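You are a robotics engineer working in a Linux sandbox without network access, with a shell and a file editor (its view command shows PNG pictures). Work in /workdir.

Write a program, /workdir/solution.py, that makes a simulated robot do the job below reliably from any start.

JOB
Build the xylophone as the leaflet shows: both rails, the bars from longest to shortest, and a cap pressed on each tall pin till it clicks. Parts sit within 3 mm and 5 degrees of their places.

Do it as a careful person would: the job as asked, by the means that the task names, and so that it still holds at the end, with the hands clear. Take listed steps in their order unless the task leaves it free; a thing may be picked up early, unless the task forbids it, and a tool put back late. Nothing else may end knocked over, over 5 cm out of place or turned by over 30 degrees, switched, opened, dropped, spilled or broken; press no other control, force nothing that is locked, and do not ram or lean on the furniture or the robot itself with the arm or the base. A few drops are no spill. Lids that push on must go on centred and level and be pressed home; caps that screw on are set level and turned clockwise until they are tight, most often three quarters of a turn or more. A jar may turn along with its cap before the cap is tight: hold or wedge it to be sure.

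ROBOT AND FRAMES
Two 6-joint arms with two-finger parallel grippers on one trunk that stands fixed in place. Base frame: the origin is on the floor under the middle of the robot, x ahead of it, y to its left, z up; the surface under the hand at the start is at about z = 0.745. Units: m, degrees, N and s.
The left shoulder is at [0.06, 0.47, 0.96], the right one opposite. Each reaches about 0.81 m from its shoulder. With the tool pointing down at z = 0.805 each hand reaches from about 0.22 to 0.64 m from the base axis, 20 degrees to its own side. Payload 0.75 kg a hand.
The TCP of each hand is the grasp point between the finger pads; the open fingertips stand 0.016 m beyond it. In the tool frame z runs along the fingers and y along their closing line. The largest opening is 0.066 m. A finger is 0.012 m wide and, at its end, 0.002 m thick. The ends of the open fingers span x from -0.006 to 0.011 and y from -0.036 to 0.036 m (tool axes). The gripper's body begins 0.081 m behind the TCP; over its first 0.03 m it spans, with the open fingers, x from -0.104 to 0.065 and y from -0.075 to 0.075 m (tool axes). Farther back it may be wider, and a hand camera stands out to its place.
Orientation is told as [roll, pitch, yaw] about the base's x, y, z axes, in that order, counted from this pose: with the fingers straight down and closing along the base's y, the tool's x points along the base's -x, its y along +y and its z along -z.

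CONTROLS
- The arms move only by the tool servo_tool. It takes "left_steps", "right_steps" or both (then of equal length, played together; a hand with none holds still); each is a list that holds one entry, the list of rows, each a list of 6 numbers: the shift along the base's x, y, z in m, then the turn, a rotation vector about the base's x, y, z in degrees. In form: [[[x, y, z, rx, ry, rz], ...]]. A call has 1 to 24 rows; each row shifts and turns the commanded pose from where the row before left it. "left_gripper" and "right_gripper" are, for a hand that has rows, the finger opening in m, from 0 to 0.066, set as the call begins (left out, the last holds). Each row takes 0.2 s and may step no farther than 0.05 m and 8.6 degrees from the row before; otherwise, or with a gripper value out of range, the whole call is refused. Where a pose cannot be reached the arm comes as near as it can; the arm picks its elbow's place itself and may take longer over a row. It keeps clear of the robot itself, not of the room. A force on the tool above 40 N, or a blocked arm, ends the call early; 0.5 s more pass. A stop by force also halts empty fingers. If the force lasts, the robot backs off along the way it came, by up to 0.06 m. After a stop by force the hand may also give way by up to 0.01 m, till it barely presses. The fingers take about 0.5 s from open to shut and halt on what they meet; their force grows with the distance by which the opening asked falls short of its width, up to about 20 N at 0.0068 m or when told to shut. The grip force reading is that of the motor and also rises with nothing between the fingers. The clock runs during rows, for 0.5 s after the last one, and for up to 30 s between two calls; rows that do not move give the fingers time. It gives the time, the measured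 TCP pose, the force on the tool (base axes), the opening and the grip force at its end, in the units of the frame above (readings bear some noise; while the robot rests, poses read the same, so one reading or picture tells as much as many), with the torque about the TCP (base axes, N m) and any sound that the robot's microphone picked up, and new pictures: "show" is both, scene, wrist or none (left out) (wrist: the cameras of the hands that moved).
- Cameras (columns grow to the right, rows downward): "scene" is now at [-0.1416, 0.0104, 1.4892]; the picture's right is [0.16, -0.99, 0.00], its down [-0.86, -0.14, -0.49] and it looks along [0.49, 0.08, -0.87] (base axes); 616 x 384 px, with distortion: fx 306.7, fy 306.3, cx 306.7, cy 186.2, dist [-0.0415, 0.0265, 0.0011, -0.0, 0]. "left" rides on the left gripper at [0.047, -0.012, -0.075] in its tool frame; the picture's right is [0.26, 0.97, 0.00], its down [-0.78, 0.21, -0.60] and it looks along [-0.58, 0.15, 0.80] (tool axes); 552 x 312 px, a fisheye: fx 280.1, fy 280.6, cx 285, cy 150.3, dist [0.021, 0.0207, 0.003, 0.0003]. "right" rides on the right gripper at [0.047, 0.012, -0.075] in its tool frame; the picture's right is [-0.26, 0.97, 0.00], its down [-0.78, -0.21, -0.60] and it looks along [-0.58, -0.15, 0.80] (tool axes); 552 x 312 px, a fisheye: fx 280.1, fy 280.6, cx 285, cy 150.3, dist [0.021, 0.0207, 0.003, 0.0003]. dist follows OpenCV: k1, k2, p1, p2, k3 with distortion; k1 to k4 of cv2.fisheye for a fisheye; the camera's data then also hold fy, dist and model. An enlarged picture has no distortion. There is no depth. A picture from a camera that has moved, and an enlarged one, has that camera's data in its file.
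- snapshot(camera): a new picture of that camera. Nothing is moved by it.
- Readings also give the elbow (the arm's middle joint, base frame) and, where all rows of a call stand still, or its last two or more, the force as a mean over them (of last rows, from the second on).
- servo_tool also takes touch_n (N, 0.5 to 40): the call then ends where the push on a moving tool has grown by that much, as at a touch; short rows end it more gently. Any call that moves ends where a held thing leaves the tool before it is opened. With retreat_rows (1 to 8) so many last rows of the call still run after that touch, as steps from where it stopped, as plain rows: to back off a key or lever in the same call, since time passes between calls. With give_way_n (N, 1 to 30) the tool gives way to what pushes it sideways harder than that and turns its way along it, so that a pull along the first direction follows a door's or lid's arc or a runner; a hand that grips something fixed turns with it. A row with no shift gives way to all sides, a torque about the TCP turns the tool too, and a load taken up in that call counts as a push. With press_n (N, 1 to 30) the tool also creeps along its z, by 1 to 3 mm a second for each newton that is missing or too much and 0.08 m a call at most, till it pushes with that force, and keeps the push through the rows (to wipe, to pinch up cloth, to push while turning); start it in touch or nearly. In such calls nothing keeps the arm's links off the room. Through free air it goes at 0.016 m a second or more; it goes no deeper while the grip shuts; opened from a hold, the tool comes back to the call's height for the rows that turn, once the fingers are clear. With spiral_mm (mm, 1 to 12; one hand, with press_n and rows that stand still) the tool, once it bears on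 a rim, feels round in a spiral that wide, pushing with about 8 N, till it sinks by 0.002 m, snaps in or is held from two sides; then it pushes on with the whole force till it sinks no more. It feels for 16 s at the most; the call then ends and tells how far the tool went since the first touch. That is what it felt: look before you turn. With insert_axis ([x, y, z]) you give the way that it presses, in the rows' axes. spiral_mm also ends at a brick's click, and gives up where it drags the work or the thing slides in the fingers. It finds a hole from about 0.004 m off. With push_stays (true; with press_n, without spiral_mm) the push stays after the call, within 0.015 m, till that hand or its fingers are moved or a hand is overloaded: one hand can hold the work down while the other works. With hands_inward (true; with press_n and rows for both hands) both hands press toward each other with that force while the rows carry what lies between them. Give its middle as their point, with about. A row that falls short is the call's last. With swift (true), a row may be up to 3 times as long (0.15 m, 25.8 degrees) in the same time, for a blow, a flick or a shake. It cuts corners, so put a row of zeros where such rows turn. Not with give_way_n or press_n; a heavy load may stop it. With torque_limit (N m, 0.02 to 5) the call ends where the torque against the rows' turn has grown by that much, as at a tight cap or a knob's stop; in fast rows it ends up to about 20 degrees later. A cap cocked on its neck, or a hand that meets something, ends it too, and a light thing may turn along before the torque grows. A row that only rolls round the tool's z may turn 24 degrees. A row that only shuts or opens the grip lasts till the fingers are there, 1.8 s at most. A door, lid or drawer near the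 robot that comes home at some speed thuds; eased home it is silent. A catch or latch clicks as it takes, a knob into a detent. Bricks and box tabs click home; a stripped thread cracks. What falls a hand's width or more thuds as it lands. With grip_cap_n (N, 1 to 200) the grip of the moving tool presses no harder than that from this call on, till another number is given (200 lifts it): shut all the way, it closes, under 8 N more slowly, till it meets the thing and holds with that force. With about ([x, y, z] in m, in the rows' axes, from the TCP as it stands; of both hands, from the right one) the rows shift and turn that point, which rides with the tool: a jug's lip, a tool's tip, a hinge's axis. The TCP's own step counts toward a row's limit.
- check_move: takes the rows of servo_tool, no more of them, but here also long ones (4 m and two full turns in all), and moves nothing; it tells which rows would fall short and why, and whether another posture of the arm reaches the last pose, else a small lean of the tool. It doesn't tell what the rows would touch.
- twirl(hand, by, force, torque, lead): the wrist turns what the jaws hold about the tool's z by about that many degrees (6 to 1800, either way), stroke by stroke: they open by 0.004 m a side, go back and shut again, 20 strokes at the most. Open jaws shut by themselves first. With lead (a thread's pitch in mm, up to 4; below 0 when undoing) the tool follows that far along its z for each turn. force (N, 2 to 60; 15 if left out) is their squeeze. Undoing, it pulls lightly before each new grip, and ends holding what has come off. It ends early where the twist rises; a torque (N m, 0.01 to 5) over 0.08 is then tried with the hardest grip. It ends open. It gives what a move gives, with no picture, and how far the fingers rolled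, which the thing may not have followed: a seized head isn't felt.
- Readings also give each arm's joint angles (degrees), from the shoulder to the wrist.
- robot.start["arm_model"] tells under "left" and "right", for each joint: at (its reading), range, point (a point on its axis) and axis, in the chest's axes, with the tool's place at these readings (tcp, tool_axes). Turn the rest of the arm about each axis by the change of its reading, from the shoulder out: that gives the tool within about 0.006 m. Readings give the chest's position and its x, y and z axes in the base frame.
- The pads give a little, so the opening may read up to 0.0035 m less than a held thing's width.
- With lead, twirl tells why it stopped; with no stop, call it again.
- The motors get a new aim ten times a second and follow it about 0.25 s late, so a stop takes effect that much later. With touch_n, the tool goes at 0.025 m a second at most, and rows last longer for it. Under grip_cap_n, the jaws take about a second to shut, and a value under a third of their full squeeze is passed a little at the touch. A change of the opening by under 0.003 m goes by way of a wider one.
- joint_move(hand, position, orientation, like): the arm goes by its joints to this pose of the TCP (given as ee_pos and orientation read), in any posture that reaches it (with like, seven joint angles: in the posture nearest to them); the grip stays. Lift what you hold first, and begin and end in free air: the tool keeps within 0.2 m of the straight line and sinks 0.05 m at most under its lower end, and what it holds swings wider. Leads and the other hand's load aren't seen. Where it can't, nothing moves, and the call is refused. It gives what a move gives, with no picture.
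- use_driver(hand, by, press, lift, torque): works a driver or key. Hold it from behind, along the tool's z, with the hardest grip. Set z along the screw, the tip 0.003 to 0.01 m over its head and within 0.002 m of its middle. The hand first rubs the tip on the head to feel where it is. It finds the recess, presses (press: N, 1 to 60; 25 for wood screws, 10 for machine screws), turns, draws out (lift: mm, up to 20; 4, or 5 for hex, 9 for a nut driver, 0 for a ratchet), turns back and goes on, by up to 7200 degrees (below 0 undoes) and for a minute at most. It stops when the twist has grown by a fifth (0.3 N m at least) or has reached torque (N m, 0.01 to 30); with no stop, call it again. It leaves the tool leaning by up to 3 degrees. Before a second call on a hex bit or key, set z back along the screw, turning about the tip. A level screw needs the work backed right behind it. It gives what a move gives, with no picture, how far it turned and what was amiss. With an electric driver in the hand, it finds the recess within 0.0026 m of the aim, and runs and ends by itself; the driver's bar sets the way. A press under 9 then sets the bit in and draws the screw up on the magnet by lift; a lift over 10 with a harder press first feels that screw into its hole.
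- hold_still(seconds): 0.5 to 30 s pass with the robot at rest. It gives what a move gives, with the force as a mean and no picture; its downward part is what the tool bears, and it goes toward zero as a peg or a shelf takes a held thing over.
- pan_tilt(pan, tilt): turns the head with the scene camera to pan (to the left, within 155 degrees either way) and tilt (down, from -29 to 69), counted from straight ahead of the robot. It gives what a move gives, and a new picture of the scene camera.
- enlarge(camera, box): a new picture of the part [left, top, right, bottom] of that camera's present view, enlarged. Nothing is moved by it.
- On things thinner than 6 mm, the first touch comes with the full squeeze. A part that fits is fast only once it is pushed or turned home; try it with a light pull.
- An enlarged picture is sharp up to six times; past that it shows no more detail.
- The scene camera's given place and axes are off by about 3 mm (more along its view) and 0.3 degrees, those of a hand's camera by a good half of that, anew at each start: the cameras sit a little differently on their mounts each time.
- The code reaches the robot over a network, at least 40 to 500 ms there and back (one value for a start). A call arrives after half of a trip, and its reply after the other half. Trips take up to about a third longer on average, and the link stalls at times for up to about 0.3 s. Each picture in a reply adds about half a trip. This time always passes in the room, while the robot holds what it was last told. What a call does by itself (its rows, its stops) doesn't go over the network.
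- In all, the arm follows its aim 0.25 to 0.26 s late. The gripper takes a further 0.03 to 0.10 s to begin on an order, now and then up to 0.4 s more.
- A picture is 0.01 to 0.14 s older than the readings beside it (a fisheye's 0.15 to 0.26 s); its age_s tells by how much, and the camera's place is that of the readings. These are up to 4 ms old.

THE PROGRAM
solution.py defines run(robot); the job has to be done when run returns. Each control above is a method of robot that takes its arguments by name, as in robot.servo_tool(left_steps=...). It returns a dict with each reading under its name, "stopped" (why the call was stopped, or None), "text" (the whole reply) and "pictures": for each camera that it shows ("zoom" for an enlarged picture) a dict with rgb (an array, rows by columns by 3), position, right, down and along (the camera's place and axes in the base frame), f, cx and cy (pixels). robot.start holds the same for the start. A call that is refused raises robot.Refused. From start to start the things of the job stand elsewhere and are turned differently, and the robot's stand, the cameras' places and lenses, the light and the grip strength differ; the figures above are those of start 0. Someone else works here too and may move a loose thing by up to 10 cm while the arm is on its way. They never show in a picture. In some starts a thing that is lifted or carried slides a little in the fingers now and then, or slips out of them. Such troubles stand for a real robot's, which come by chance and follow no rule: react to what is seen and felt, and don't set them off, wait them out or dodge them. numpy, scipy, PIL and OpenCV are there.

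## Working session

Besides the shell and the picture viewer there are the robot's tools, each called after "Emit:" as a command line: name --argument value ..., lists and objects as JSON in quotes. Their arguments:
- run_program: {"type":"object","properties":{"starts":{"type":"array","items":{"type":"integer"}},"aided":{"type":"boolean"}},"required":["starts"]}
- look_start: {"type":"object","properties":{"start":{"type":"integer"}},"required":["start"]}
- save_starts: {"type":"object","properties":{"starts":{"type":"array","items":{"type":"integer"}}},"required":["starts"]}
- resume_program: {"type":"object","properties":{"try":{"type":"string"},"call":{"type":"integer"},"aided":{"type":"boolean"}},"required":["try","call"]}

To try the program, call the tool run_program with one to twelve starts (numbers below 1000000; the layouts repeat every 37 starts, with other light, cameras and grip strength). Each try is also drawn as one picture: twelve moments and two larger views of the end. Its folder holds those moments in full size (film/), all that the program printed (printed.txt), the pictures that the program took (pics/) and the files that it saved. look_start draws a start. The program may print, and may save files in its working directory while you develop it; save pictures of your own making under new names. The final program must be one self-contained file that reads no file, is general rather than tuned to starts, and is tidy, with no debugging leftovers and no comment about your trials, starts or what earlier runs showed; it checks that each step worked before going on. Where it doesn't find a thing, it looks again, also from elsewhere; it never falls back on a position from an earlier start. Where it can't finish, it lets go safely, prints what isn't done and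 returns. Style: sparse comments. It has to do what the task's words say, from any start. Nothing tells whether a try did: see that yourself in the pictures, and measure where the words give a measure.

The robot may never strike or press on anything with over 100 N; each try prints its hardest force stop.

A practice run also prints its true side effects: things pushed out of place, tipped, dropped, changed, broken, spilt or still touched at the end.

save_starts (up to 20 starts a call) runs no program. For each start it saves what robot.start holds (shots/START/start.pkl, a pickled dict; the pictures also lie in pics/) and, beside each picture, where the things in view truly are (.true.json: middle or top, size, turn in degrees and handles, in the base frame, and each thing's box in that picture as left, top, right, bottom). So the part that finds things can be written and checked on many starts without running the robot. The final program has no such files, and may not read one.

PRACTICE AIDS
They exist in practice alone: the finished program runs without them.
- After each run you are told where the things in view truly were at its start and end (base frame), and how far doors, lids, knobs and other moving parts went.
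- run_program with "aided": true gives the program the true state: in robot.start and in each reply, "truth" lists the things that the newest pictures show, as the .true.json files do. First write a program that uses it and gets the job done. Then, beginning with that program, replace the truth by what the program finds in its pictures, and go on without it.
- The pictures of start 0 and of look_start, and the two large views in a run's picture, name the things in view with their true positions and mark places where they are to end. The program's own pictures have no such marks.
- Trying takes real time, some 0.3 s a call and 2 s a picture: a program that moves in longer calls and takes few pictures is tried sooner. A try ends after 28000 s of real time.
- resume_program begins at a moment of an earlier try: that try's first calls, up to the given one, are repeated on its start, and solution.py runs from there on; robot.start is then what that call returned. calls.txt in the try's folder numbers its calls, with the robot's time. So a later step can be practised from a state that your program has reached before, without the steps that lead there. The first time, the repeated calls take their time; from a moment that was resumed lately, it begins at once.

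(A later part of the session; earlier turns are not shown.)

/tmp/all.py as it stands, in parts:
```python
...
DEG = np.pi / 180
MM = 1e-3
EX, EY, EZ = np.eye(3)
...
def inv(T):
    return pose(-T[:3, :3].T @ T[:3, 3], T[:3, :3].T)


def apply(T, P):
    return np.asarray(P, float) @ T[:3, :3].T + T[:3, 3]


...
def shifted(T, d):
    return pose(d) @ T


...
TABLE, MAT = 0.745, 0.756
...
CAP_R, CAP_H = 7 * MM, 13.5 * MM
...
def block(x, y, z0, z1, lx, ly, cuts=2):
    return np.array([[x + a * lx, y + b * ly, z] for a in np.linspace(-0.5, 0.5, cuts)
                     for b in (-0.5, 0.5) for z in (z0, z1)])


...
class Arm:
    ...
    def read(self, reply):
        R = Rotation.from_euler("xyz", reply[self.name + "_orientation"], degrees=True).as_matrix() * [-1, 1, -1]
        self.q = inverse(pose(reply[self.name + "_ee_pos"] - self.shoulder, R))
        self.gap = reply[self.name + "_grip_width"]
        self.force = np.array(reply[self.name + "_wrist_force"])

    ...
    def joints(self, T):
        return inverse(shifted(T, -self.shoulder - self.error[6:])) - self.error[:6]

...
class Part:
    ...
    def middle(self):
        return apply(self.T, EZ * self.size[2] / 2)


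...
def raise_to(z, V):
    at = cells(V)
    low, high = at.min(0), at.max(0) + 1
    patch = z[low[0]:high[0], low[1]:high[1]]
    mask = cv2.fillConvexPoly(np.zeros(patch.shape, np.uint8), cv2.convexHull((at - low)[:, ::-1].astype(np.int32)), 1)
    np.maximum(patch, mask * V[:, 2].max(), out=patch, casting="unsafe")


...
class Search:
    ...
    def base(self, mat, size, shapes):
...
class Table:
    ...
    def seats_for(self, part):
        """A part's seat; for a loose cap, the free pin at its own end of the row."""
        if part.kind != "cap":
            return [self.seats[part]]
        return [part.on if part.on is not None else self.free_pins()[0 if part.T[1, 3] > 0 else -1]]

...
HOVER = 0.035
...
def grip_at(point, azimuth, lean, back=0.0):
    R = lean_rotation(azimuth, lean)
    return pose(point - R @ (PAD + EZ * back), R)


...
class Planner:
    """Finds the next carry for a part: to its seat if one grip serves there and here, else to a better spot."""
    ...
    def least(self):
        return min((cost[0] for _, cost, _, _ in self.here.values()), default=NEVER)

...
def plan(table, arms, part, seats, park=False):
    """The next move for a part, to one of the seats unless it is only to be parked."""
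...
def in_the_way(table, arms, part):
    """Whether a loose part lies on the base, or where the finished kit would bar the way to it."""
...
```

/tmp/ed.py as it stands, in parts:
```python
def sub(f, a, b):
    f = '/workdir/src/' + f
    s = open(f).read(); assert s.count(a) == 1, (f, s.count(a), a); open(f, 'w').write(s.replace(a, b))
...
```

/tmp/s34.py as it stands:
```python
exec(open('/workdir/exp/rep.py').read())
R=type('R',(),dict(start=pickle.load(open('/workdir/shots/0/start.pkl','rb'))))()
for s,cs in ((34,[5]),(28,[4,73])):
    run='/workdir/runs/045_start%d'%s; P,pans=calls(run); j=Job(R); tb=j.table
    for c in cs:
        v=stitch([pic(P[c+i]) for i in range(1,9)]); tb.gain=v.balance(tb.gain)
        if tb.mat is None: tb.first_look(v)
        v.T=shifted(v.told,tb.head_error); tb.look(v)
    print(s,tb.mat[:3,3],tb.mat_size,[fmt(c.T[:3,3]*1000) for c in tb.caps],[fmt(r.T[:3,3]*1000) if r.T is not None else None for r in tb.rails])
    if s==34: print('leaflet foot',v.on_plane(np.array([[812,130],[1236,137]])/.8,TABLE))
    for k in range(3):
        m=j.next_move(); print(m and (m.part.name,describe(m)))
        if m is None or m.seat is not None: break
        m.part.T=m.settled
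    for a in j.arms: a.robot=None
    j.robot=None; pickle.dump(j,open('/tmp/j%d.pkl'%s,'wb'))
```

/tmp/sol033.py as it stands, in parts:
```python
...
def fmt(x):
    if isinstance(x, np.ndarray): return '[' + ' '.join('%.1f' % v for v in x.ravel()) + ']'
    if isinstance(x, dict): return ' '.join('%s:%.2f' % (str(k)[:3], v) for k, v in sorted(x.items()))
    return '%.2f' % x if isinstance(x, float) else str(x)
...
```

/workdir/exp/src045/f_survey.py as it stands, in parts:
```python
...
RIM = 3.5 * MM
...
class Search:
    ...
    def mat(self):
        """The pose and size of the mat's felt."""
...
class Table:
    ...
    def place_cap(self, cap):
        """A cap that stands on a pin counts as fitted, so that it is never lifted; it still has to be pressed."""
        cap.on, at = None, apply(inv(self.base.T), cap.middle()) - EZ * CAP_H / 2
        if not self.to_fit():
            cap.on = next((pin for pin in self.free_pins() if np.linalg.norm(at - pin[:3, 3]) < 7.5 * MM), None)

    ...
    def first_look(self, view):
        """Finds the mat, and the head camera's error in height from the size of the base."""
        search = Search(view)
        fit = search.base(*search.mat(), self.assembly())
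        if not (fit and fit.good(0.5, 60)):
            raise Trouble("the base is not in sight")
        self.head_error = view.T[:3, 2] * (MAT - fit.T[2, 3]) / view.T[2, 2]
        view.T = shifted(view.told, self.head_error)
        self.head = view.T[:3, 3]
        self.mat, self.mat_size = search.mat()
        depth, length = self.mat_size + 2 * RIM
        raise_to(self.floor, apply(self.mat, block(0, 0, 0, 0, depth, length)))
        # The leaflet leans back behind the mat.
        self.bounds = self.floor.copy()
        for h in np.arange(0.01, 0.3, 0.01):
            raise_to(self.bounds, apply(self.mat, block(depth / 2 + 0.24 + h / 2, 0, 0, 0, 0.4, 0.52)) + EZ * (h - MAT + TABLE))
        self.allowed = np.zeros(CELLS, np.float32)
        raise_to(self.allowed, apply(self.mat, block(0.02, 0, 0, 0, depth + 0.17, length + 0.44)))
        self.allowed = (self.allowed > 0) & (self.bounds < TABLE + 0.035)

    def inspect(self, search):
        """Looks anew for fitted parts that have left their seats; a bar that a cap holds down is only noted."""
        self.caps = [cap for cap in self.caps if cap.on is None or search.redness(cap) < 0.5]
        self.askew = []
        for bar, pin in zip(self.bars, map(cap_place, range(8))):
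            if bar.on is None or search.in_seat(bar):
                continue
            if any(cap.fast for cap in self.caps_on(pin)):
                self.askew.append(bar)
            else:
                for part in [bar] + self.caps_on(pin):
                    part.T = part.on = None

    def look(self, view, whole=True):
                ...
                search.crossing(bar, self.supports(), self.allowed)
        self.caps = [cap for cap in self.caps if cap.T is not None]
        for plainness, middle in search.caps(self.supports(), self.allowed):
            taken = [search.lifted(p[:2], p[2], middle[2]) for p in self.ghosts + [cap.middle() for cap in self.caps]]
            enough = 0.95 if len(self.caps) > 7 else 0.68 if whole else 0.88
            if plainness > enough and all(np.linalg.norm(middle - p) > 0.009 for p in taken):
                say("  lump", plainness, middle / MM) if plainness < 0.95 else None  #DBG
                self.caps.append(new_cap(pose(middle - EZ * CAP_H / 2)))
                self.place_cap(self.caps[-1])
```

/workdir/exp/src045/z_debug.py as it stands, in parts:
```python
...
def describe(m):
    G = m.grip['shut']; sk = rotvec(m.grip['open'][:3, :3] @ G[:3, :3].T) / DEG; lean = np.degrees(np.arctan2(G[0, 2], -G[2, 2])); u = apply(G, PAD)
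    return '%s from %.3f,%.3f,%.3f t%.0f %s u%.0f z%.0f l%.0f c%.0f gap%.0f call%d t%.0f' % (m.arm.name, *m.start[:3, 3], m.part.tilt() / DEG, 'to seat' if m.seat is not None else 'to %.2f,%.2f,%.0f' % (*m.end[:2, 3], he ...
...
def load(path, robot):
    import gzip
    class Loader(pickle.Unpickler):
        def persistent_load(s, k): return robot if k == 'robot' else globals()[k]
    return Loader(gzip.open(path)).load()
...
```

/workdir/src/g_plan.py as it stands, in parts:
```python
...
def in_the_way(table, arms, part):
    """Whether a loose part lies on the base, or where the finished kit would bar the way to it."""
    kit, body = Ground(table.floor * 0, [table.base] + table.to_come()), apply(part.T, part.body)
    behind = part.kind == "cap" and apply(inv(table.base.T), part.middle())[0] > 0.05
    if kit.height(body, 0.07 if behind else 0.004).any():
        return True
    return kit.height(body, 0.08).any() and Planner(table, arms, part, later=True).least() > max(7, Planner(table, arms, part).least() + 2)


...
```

```bash
cd /workdir && python3 -c "
import json
for s in range(20):
    d=json.load(open('shots/%d/pics/000_scene.true.json'%s))
    print(s,[(t['name'],t.get('centre',t.get('top')),t['size'],t['yaw'],t.get('tilt')) for t in d['things'] if 'bar' not in t['name'] and 'cap' not in t['name'] and 'rail' not in t['name'] and 'base' not in t['name']])
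"; cat src/a_geom.py src/b_parts.py | grep -v '^$' | sed -n 1,140p
```

```text
0 []
1 []
2 []
3 []
4 []
5 []
6 []
7 []
8 []
9 []
10 []
11 []
12 []
13 []
14 []
15 []
16 []
17 []
18 []
19 []
"""Builds the xylophone kit: two rails, eight bars and eight caps."""
from itertools import product
import numpy as np
import cv2
from scipy.optimize import linear_sum_assignment, linprog
from scipy.spatial.transform import Rotation
DEG = np.pi / 180
MM = 1e-3
EX, EY, EZ = np.eye(3)
class Trouble(Exception):
    """A step did not work."""
# ---------------------------------------------------------------- poses
def unit(v):
    return np.asarray(v, float) / (np.linalg.norm(v) + 1e-12)
def rot(w):
    return cv2.Rodrigues(np.asarray(w, float))[0]
def rotvec(R):
    return cv2.Rodrigues(np.ascontiguousarray(R, float))[0].ravel()
def swing(a, b):
    """The least turn that takes the direction a to b."""
    axis = np.cross(a, b)
    if np.linalg.norm(axis) < 1e-6:
        axis = np.cross(a, EX if abs(a[0]) < 0.9 else EY)
    return rot(unit(axis) * np.arctan2(np.linalg.norm(np.cross(a, b)), a @ b))
def pose(p=(0, 0, 0), R=None):
    T = np.eye(4)
    T[:3, 3] = p
    if R is not None:
        T[:3, :3] = R
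    return T
def inv(T):
    return pose(-T[:3, :3].T @ T[:3, 3], T[:3, :3].T)
def apply(T, P):
    return np.asarray(P, float) @ T[:3, :3].T + T[:3, 3]
def spread(poses, P):
    """The points P under each of a stack of poses."""
    return P @ np.swapaxes(poses[:, :3, :3], 1, 2) + poses[:, None, :3, 3]
def nudge(T, d):
    """T shifted by d[:3] and turned by d[3:], both in its own axes."""
    return T @ pose(d[:3], rot(d[3:]))
def offset(A, B):
    D = inv(A) @ B
    return np.r_[D[:3, 3], rotvec(D[:3, :3])]
def shifted(T, d):
    return pose(d) @ T
def turned(T, w, about):
    R = rot(w)
    return pose(about - R @ about, R) @ T
def flat(p, yaw):
    return pose(p, rot(EZ * yaw))
def spans(mm, degrees):
    return np.r_[np.broadcast_to(mm, 3) * MM, np.broadcast_to(degrees, 3) * DEG]
def heading(v):
    return np.arctan2(v[1], v[0])
def wrap(a):
    return (a + np.pi) % (2 * np.pi) - np.pi
# ---------------------------------------------------------------- the kit
TABLE, MAT = 0.745, 0.756
PITCH = 42.05 * MM
PIN_U = (np.arange(8) - 3.5) * PITCH
HOLE_U = 3 * PITCH
RAIL_L, RAIL_W, RAIL_H = 331.6 * MM, 18 * MM, 18 * MM
PAD_TOP = 20 * MM
WOODS = ("maple", "walnut")
PIN_TOP = {"maple": 31 * MM, "walnut": 40 * MM}
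BASE_H, DOWEL_TOP = 18 * MM, 32 * MM
BAR_L = (176 - 7.4 * np.arange(8)) * MM
BAR_W, BAR_H = 26 * MM, 12 * MM
BAR_HOLE = 0.277 * BAR_L
CAP_R, CAP_H = 7 * MM, 13.5 * MM
SLANT = np.arctan2(BAR_HOLE[0] - BAR_HOLE[7], 7 * 42 * MM)
def ring(x, y, z, r, n=16):
    a = np.arange(n) * 2 * np.pi / n
    return np.c_[x + r * np.cos(a), y + r * np.sin(a), np.full(n, z)]
def block(x, y, z0, z1, lx, ly, cuts=2):
    return np.array([[x + a * lx, y + b * ly, z] for a in np.linspace(-0.5, 0.5, cuts)
                     for b in (-0.5, 0.5) for z in (z0, z1)])
def peg(x, y, z0, z1, r, dome):
    return np.vstack([ring(x, y, z0, r), ring(x, y, z1 - dome, r),
                      ring(x, y, z1 - 0.3 * dome, r - 0.3 * dome), ring(x, y, z1, max(r - dome, 0.1 * r))])
def moved(T, shapes):
    return [(kind, apply(T, V)) for kind, V in shapes]
def rail_place(name):
    """A rail's pose on the base (base axes: x to the far side, y to the wide end)."""
    side = 1 if name == "maple" else -1
    return flat([side * BAR_HOLE.mean(), 0, BASE_H], np.pi / 2 - side * SLANT)
def bar_place(i):
    return pose([0, (3.5 - i) * 42 * MM, BASE_H + PAD_TOP])
def cap_place(i):
    return pose(apply(rail_place("walnut"), [PIN_U[7 - i], 0, PAD_TOP + BAR_H]))
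def pin_tip():
    return peg(0, 0, 0, PIN_TOP["walnut"] - PAD_TOP - BAR_H - 0.7 * MM, 2.2 * MM, 1.2 * MM)
def dowel(name, end):
    return apply(rail_place(name), [end * HOLE_U, 0, 0])
def base_outline():
    corners = [(sx * w, sy * 168.8 * MM) for sx in (-1, 1) for sy, w in ((1, 61.9 * MM), (-1, 44.1 * MM))]
    rim = cv2.convexHull(np.vstack([ring(x, y, 0, 10.7 * MM, 32)[:, :2] for x, y in corners]).astype(np.float32))[:, 0]
    mids = [a + (b - a) * t for a, b in zip(rim, np.roll(rim, 1, 0)) if np.linalg.norm(a - b) > 0.05
            for t in np.linspace(0.1, 0.9, 9)]
    rim = np.vstack([rim, mids])
    return np.vstack([np.c_[rim, np.full(len(rim), z)] for z in (1.2 * MM, BASE_H - 0.2 * MM)])
def base_shapes(bare=WOODS):
    pegs = [("dowel", peg(*dowel(n, e), DOWEL_TOP, 4.1 * MM, 1.8 * MM)) for n in bare for e in (-1, 1)]
    return [("wood", base_outline())] + pegs
def felt_shapes(size):
    t = np.linspace(-0.5, 0.5, 31)[:, None]
    sides = [np.c_[t, 0 * t + e] for e in (-0.5, 0.5)] + [np.c_[0 * t + e, t] for e in (-0.5, 0.5)]
    return [("felt", np.pad(np.vstack(sides) * size, ((0, 0), (0, 1))))]
def rail_shapes(name):
    out = [(name, block(0, 0, 0, RAIL_H, RAIL_L, RAIL_W, 12))]
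    out += [("hole", ring(e * HOLE_U, 0, RAIL_H, 4.5 * MM)) for e in (-1, 1)]
    out += [("green", block(u, 0, RAIL_H, PAD_TOP - 0.4 * MM, 21.8 * MM, 13.5 * MM)) for u in PIN_U]
    return out + [("brass", peg(u, 0, PAD_TOP, PIN_TOP[name] - 0.7 * MM, 2.2 * MM, 1.2 * MM)) for u in PIN_U]
def bar_shapes(i):
    holes = [("hole", ring(e * BAR_HOLE[i], 0, z, 3.5 * MM)[::way]) for e in (-1, 1) for z, way in ((BAR_H - 0.2 * MM, 1), (0, -1))]
    return [("red", block(0, 0, 0, BAR_H - 0.25 * MM, BAR_L[i] - 0.4 * MM, BAR_W - 0.5 * MM, 8))] + holes
def cap_shapes():
    profile = np.array([(0, 6.85), (0.4, 7.05), (7.8, 7.05), (10.3, 6.8), (12, 5.6), (13.1, 4.3), (13.5, 2.5)]) * MM
    return [("black", np.vstack([ring(0, 0, z, r, 24) for z, r in profile]))]
```

```bash
cd /workdir && cat > /tmp/e.py <<'EOF'
exec(open('/workdir/exp/ed.py').read())
sub('f_survey.py','''        # The leaflet leans back behind the mat.
        self.bounds = self.floor.copy()
        for h in np.arange(0.01, 0.3, 0.01):
            raise_to(self.bounds, apply(self.mat, block(depth / 2 + 0.24 + h / 2, 0, 0, 0, 0.4, 0.52)) + EZ * (h - MAT + TABLE))
''','''        self.fence()
''')
sub('f_survey.py','''    def inspect(self, search):''','''    def fence(self):
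        """The leaflet leans back behind the mat, and behind the caps that lie there."""
        caps = [apply(inv(self.mat), cap.middle()) for cap in self.caps]
        foot = max([self.mat_size[0] / 2 + RIM + 0.04] + [x + CAP_R for x, y, _ in caps if abs(y) < 0.26])
        self.bounds = self.floor.copy()
        for h in np.arange(0.01, 0.3, 0.01):
            raise_to(self.bounds, apply(self.mat, block(foot + 0.2 + h / 2, 0, 0, 0, 0.4, 0.52)) + EZ * (h - MAT + TABLE))

    def inspect(self, search):''')
sub('f_survey.py','''                self.place_cap(self.caps[-1])
''','''                self.place_cap(self.caps[-1])
        self.fence()
''')
EOF
python3 /tmp/e.py; tail -5 src/f_survey.py; head -20 exp/pano.py; time python3 /tmp/s34.py
```

```text
            if plainness > enough and all(np.linalg.norm(middle - p) > 0.009 for p in taken):
                say("  lump", plainness, middle / MM) if plainness < 0.95 else None  #DBG
                self.caps.append(new_cap(pose(middle - EZ * CAP_H / 2)))
                self.place_cap(self.caps[-1])
        self.fence()
exec(open('/workdir/exp/dev.py').read())
import json,time,os,re
exec(open('/workdir/src/z_debug.py').read().split('class Counted')[0].replace('def draw','def _draw'))
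def pic(f):
    d=json.load(open(f[:-4]+'.json')); d['rgb']=cv2.imread(f)[...,::-1].copy(); return d
def panos(run):
    out=[]
    for f in sorted(glob.glob(run+'/pics/*_scene.png')):
        k=int(os.path.basename(f).split('_')[0]); fs=[f'{run}/pics/{k+i:03d}_zoom.png' for i in range(1,9)]
        if k and all(map(os.path.exists,fs)): out.append((k,fs))
    return out
def truth(s):
    seen={}
    for c in ['scene','left','right']:
        for t in json.load(open(f'/workdir/shots/{s%37}/pics/000_{c}.true.json'))['things']: seen[(t['name'],tuple(t['centre']))]=t
    return list(seen.values())
34 [ 0.47 -0.02  0.76] [0.33 0.79] ['[340.8 -435.7 745.2]', '[502.8 385.3 756.2]', '[390.3 -245.1 756.2]', '[361.6 -332.3 756.2]', '[314.6 352.0 756.3]', '[435.0 400.1 745.2]', '[682.9 -176.2 745.2]', '[284.6 -85.6 745.2]'] ['[418.2 -19.7 756.0]', '[365.4 -19.8 756.3]']
leaflet foot [[ 0.7   0.15  0.74]
 [ 0.69 -0.27  0.74]]
('the maple rail', 'right from 0.418,-0.020,0.756 t1 to seat u-91 z9 l30 c0 gap30 call0 t0')
28 [ 0.47 -0.03  0.76] [0.33 0.79] ['[345.9 -458.3 745.2]', '[311.8 -456.3 745.2]', '[399.6 -457.0 745.2]', '[275.7 28.4 745.3]', '[475.3 -395.8 756.2]', '[323.6 209.1 756.2]', '[317.6 -23.6 756.2]', '[318.5 92.3 756.2]'] ['[457.0 -30.8 756.0]', '[362.7 -24.5 756.2]']
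('the maple rail', 'left from 0.457,-0.031,0.756 t1 to 0.42,-0.06,-90 u-21 z28 l24 c10 gap16 call0 t0')
('the maple rail', 'right from 0.416,-0.056,0.756 t0 to seat u-91 z9 l30 c0 gap30 call0 t0')
real	0m22.122s
user	0m21.597s
sys	0m0.644s
```

```bash
cd /workdir && cat exp/dev.py; cat > /tmp/t34.py <<'EOF'
exec(open('/workdir/exp/rep.py').read())
j=pickle.load(open('/tmp/j34.pkl','rb')); tb=j.table
cap=max(tb.caps,key=lambda c:c.T[0,3])
print(cap.middle()*1000, apply(inv(tb.mat),cap.middle())*1000, apply(inv(tb.base.T),cap.middle())*1000, tb.mat_size*1000)
print('in the way',in_the_way(tb,j.arms,cap))
for sk in (False,True):
  for later in (False,True):
    p=Planner(tb,j.arms,cap,sk,later); print(sk,later,p.least())
m=plan(tb,j.arms,cap,tb.seats_for(cap),park=True); print(m and describe(m))
m=plan(tb,j.arms,cap,tb.seats_for(cap)); print(m and describe(m))
arm=j.arms[1]
for lean in (20,30,36,42,48):
  for az in (0,15,30):
    G=grip_at(cap.middle(),az*DEG,lean*DEG,3.2*MM); print(lean,az,fmt(arm.joints(G)/DEG),fmt(arm.joints(shifted(G,EZ*HOVER))/DEG))
EOF
python3 /tmp/t34.py
```

```text
import sys,pickle,glob
sys.path.insert(0,'/workdir/exp')
import lib0
src=''.join(open(f).read() for f in sorted(glob.glob('/workdir/src/[a-y]_*.py')))
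open('/tmp/all.py','w').write(src)
exec(compile(src,'/tmp/all.py','exec'))
np.set_printoptions(precision=2,suppress=True,linewidth=200)
def draw(view,C,shapes,im=None,col=(255,0,255),sc=1,cover=()):
    if im is None: im=cv2.resize(view.rgb,None,fx=sc,fy=sc,interpolation=cv2.INTER_CUBIC)
    for kind,X,n,w in outline(view,C,shapes,cover,step=3):
        for u in view.pixels(apply(C,X)):
            x,y=np.round((u+0.5)*sc-0.5).astype(int)
            if 0<=y<im.shape[0] and 0<=x<im.shape[1]: im[y,x]=col
    return im
def grid(ims,cols,f='/tmp/m.png'):
    h=max(i.shape[0] for i in ims);w=max(i.shape[1] for i in ims)
    M=np.zeros((h*((len(ims)+cols-1)//cols),w*cols,3),np.uint8)
    for k,i in enumerate(ims): M[k//cols*h:k//cols*h+i.shape[0],k%cols*w:k%cols*w+i.shape[1]]=i
    cv2.imwrite(f,M[...,::-1])
[ 682.91 -176.2   752.  ] [ 213.03 -156.67   -4.  ] [ 146.8  -157.21   -4.  ] [332.25 792.12]
in the way False
False False 0.2817897905378186
False True 3.3499122952983362
True False 0.2817897905378186
True True 4.819094042380543
right from 0.683,-0.176,0.745 t0 to 0.32,-0.02,90 u-2 z9 l33 c2 gap26 call0 t0
right from 0.683,-0.176,0.745 t0 to seat u-2 z9 l33 c0 gap26 call0 t0
20 0 [28.3 79.4 11.3 -9.8 71.7 -150.1] [28.3 76.2 11.3 -9.7 74.9 -150.7]
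20 15 [26.5 79.4 11.3 -4.2 69.7 -167.7] [26.5 76.2 11.3 -4.1 72.9 -167.9]
20 30 [24.7 79.4 11.3 2.0 69.3 174.3] [24.7 76.2 11.3 1.9 72.6 174.4]
30 0 [29.8 68.6 36.4 -19.0 49.9 -141.1] [29.8 65.1 36.8 -18.1 53.0 -142.4]
30 15 [27.2 64.8 44.2 -9.1 41.9 -162.6] [27.2 61.2 44.5 -8.6 45.2 -163.4]
30 30 [24.3 64.3 45.3 4.3 40.6 171.8] [24.3 60.7 45.5 4.1 44.0 172.2]
36 0 [30.7 64.5 47.4 -28.1 39.6 -131.9] [30.7 60.7 48.1 -26.5 42.4 -134.1]
36 15 [27.6 61.2 54.3 -14.8 30.0 -156.8] [27.6 57.3 55.0 -13.5 33.2 -158.4]
36 30 [24.2 60.7 55.3 7.2 28.3 168.9] [24.2 56.8 56.0 6.6 31.6 169.7]
42 0 [31.6 62.3 54.9 -41.3 32.1 -118.8] [31.6 58.3 56.0 -38.3 34.5 -122.3]
42 15 [28.0 59.1 61.7 -26.3 19.8 -145.3] [28.0 55.0 62.7 -22.9 22.7 -149.0]
42 30 [24.0 58.6 62.8 13.7 17.2 162.4] [24.0 54.5 63.7 11.6 20.4 164.6]
48 0 [32.5 61.4 60.4 -59.2 27.7 -100.9] [32.5 57.1 61.8 -54.7 29.3 -106.0]
48 15 [28.4 58.2 67.4 -54.2 12.2 -117.4] [28.4 53.8 68.7 -44.3 14.2 -127.6]
48 30 [23.8 57.7 68.4 37.4 7.6 138.7] [23.8 53.3 69.7 26.9 10.2 149.4]
```

```bash
cd /workdir && cat > /tmp/e.py <<'EOF'
exec(open('/workdir/exp/ed.py').read())
sub('g_plan.py','''0.07 if behind else 0.004''','''0.11 if behind else 0.004''')
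EOF
python3 /tmp/e.py; python3 /tmp/s34.py | cut -c1-150; ./mk.sh final && python3 /tmp/lint.py solution.py; python3 /tmp/smoke.py | tail -3
```

```text
34 [ 0.47 -0.02  0.76] [0.33 0.79] ['[340.8 -435.7 745.2]', '[502.8 385.3 756.2]', '[390.3 -245.1 756.2]', '[361.6 -332.3 756.2]', '[314.6 352.0 756.3
leaflet foot [[ 0.7   0.15  0.74]
 [ 0.69 -0.27  0.74]]
('a cap', 'right from 0.683,-0.176,0.745 t0 to 0.32,-0.02,90 u-2 z9 l33 c2 gap26 call0 t0')
('the maple rail', 'right from 0.418,-0.020,0.756 t1 to seat u-91 z9 l30 c0 gap30 call0 t0')
28 [ 0.47 -0.03  0.76] [0.33 0.79] ['[345.9 -458.3 745.2]', '[311.8 -456.3 745.2]', '[399.6 -457.0 745.2]', '[275.7 28.4 745.3]', '[475.3 -395.8 756.2
('the maple rail', 'left from 0.457,-0.031,0.756 t1 to 0.42,-0.06,-90 u-21 z28 l24 c10 gap16 call0 t0')
('the maple rail', 'right from 0.416,-0.056,0.756 t0 to seat u-91 z9 l30 c0 gap30 call0 t0')
2288 solution.py
undefined []
longest line 139 over 140: 0
ok
```

```bash
cd /workdir && cp solution.py exp/solution046.py && rm -rf exp/src046 && cp -r src exp/src046 && ls runs | sed 's/.*start//' | sort -n | uniq | tr '\n' ' '; df -h /workdir | tail -1
```

```text
0 1 2 3 4 5 6 7 8 9 10 11 12 13 14 15 16 17 18 19 20 21 22 23 24 25 26 27 28 29 30 31 32 33 34 35 36 37 38 39 40 41 42 43 44 45 47 48 49 50 53 54 55 56 57 58 59 60 61 62 63 74 75 76 77 78 80 81 82 85 87 91 96 98 100 118 119 124 128 133 149 151 154 159 164 165 185 187 189 190 191 192 194 195 199 200 204 223 225 233 260 262 266 273 297 299 303 307 312 313 370 372 374 375 376 378 383 384 385 395 407 408 410 413 414 416 417 419 423 425 427 430 /dev/vda        252G  9.6G   72G  12% /
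```

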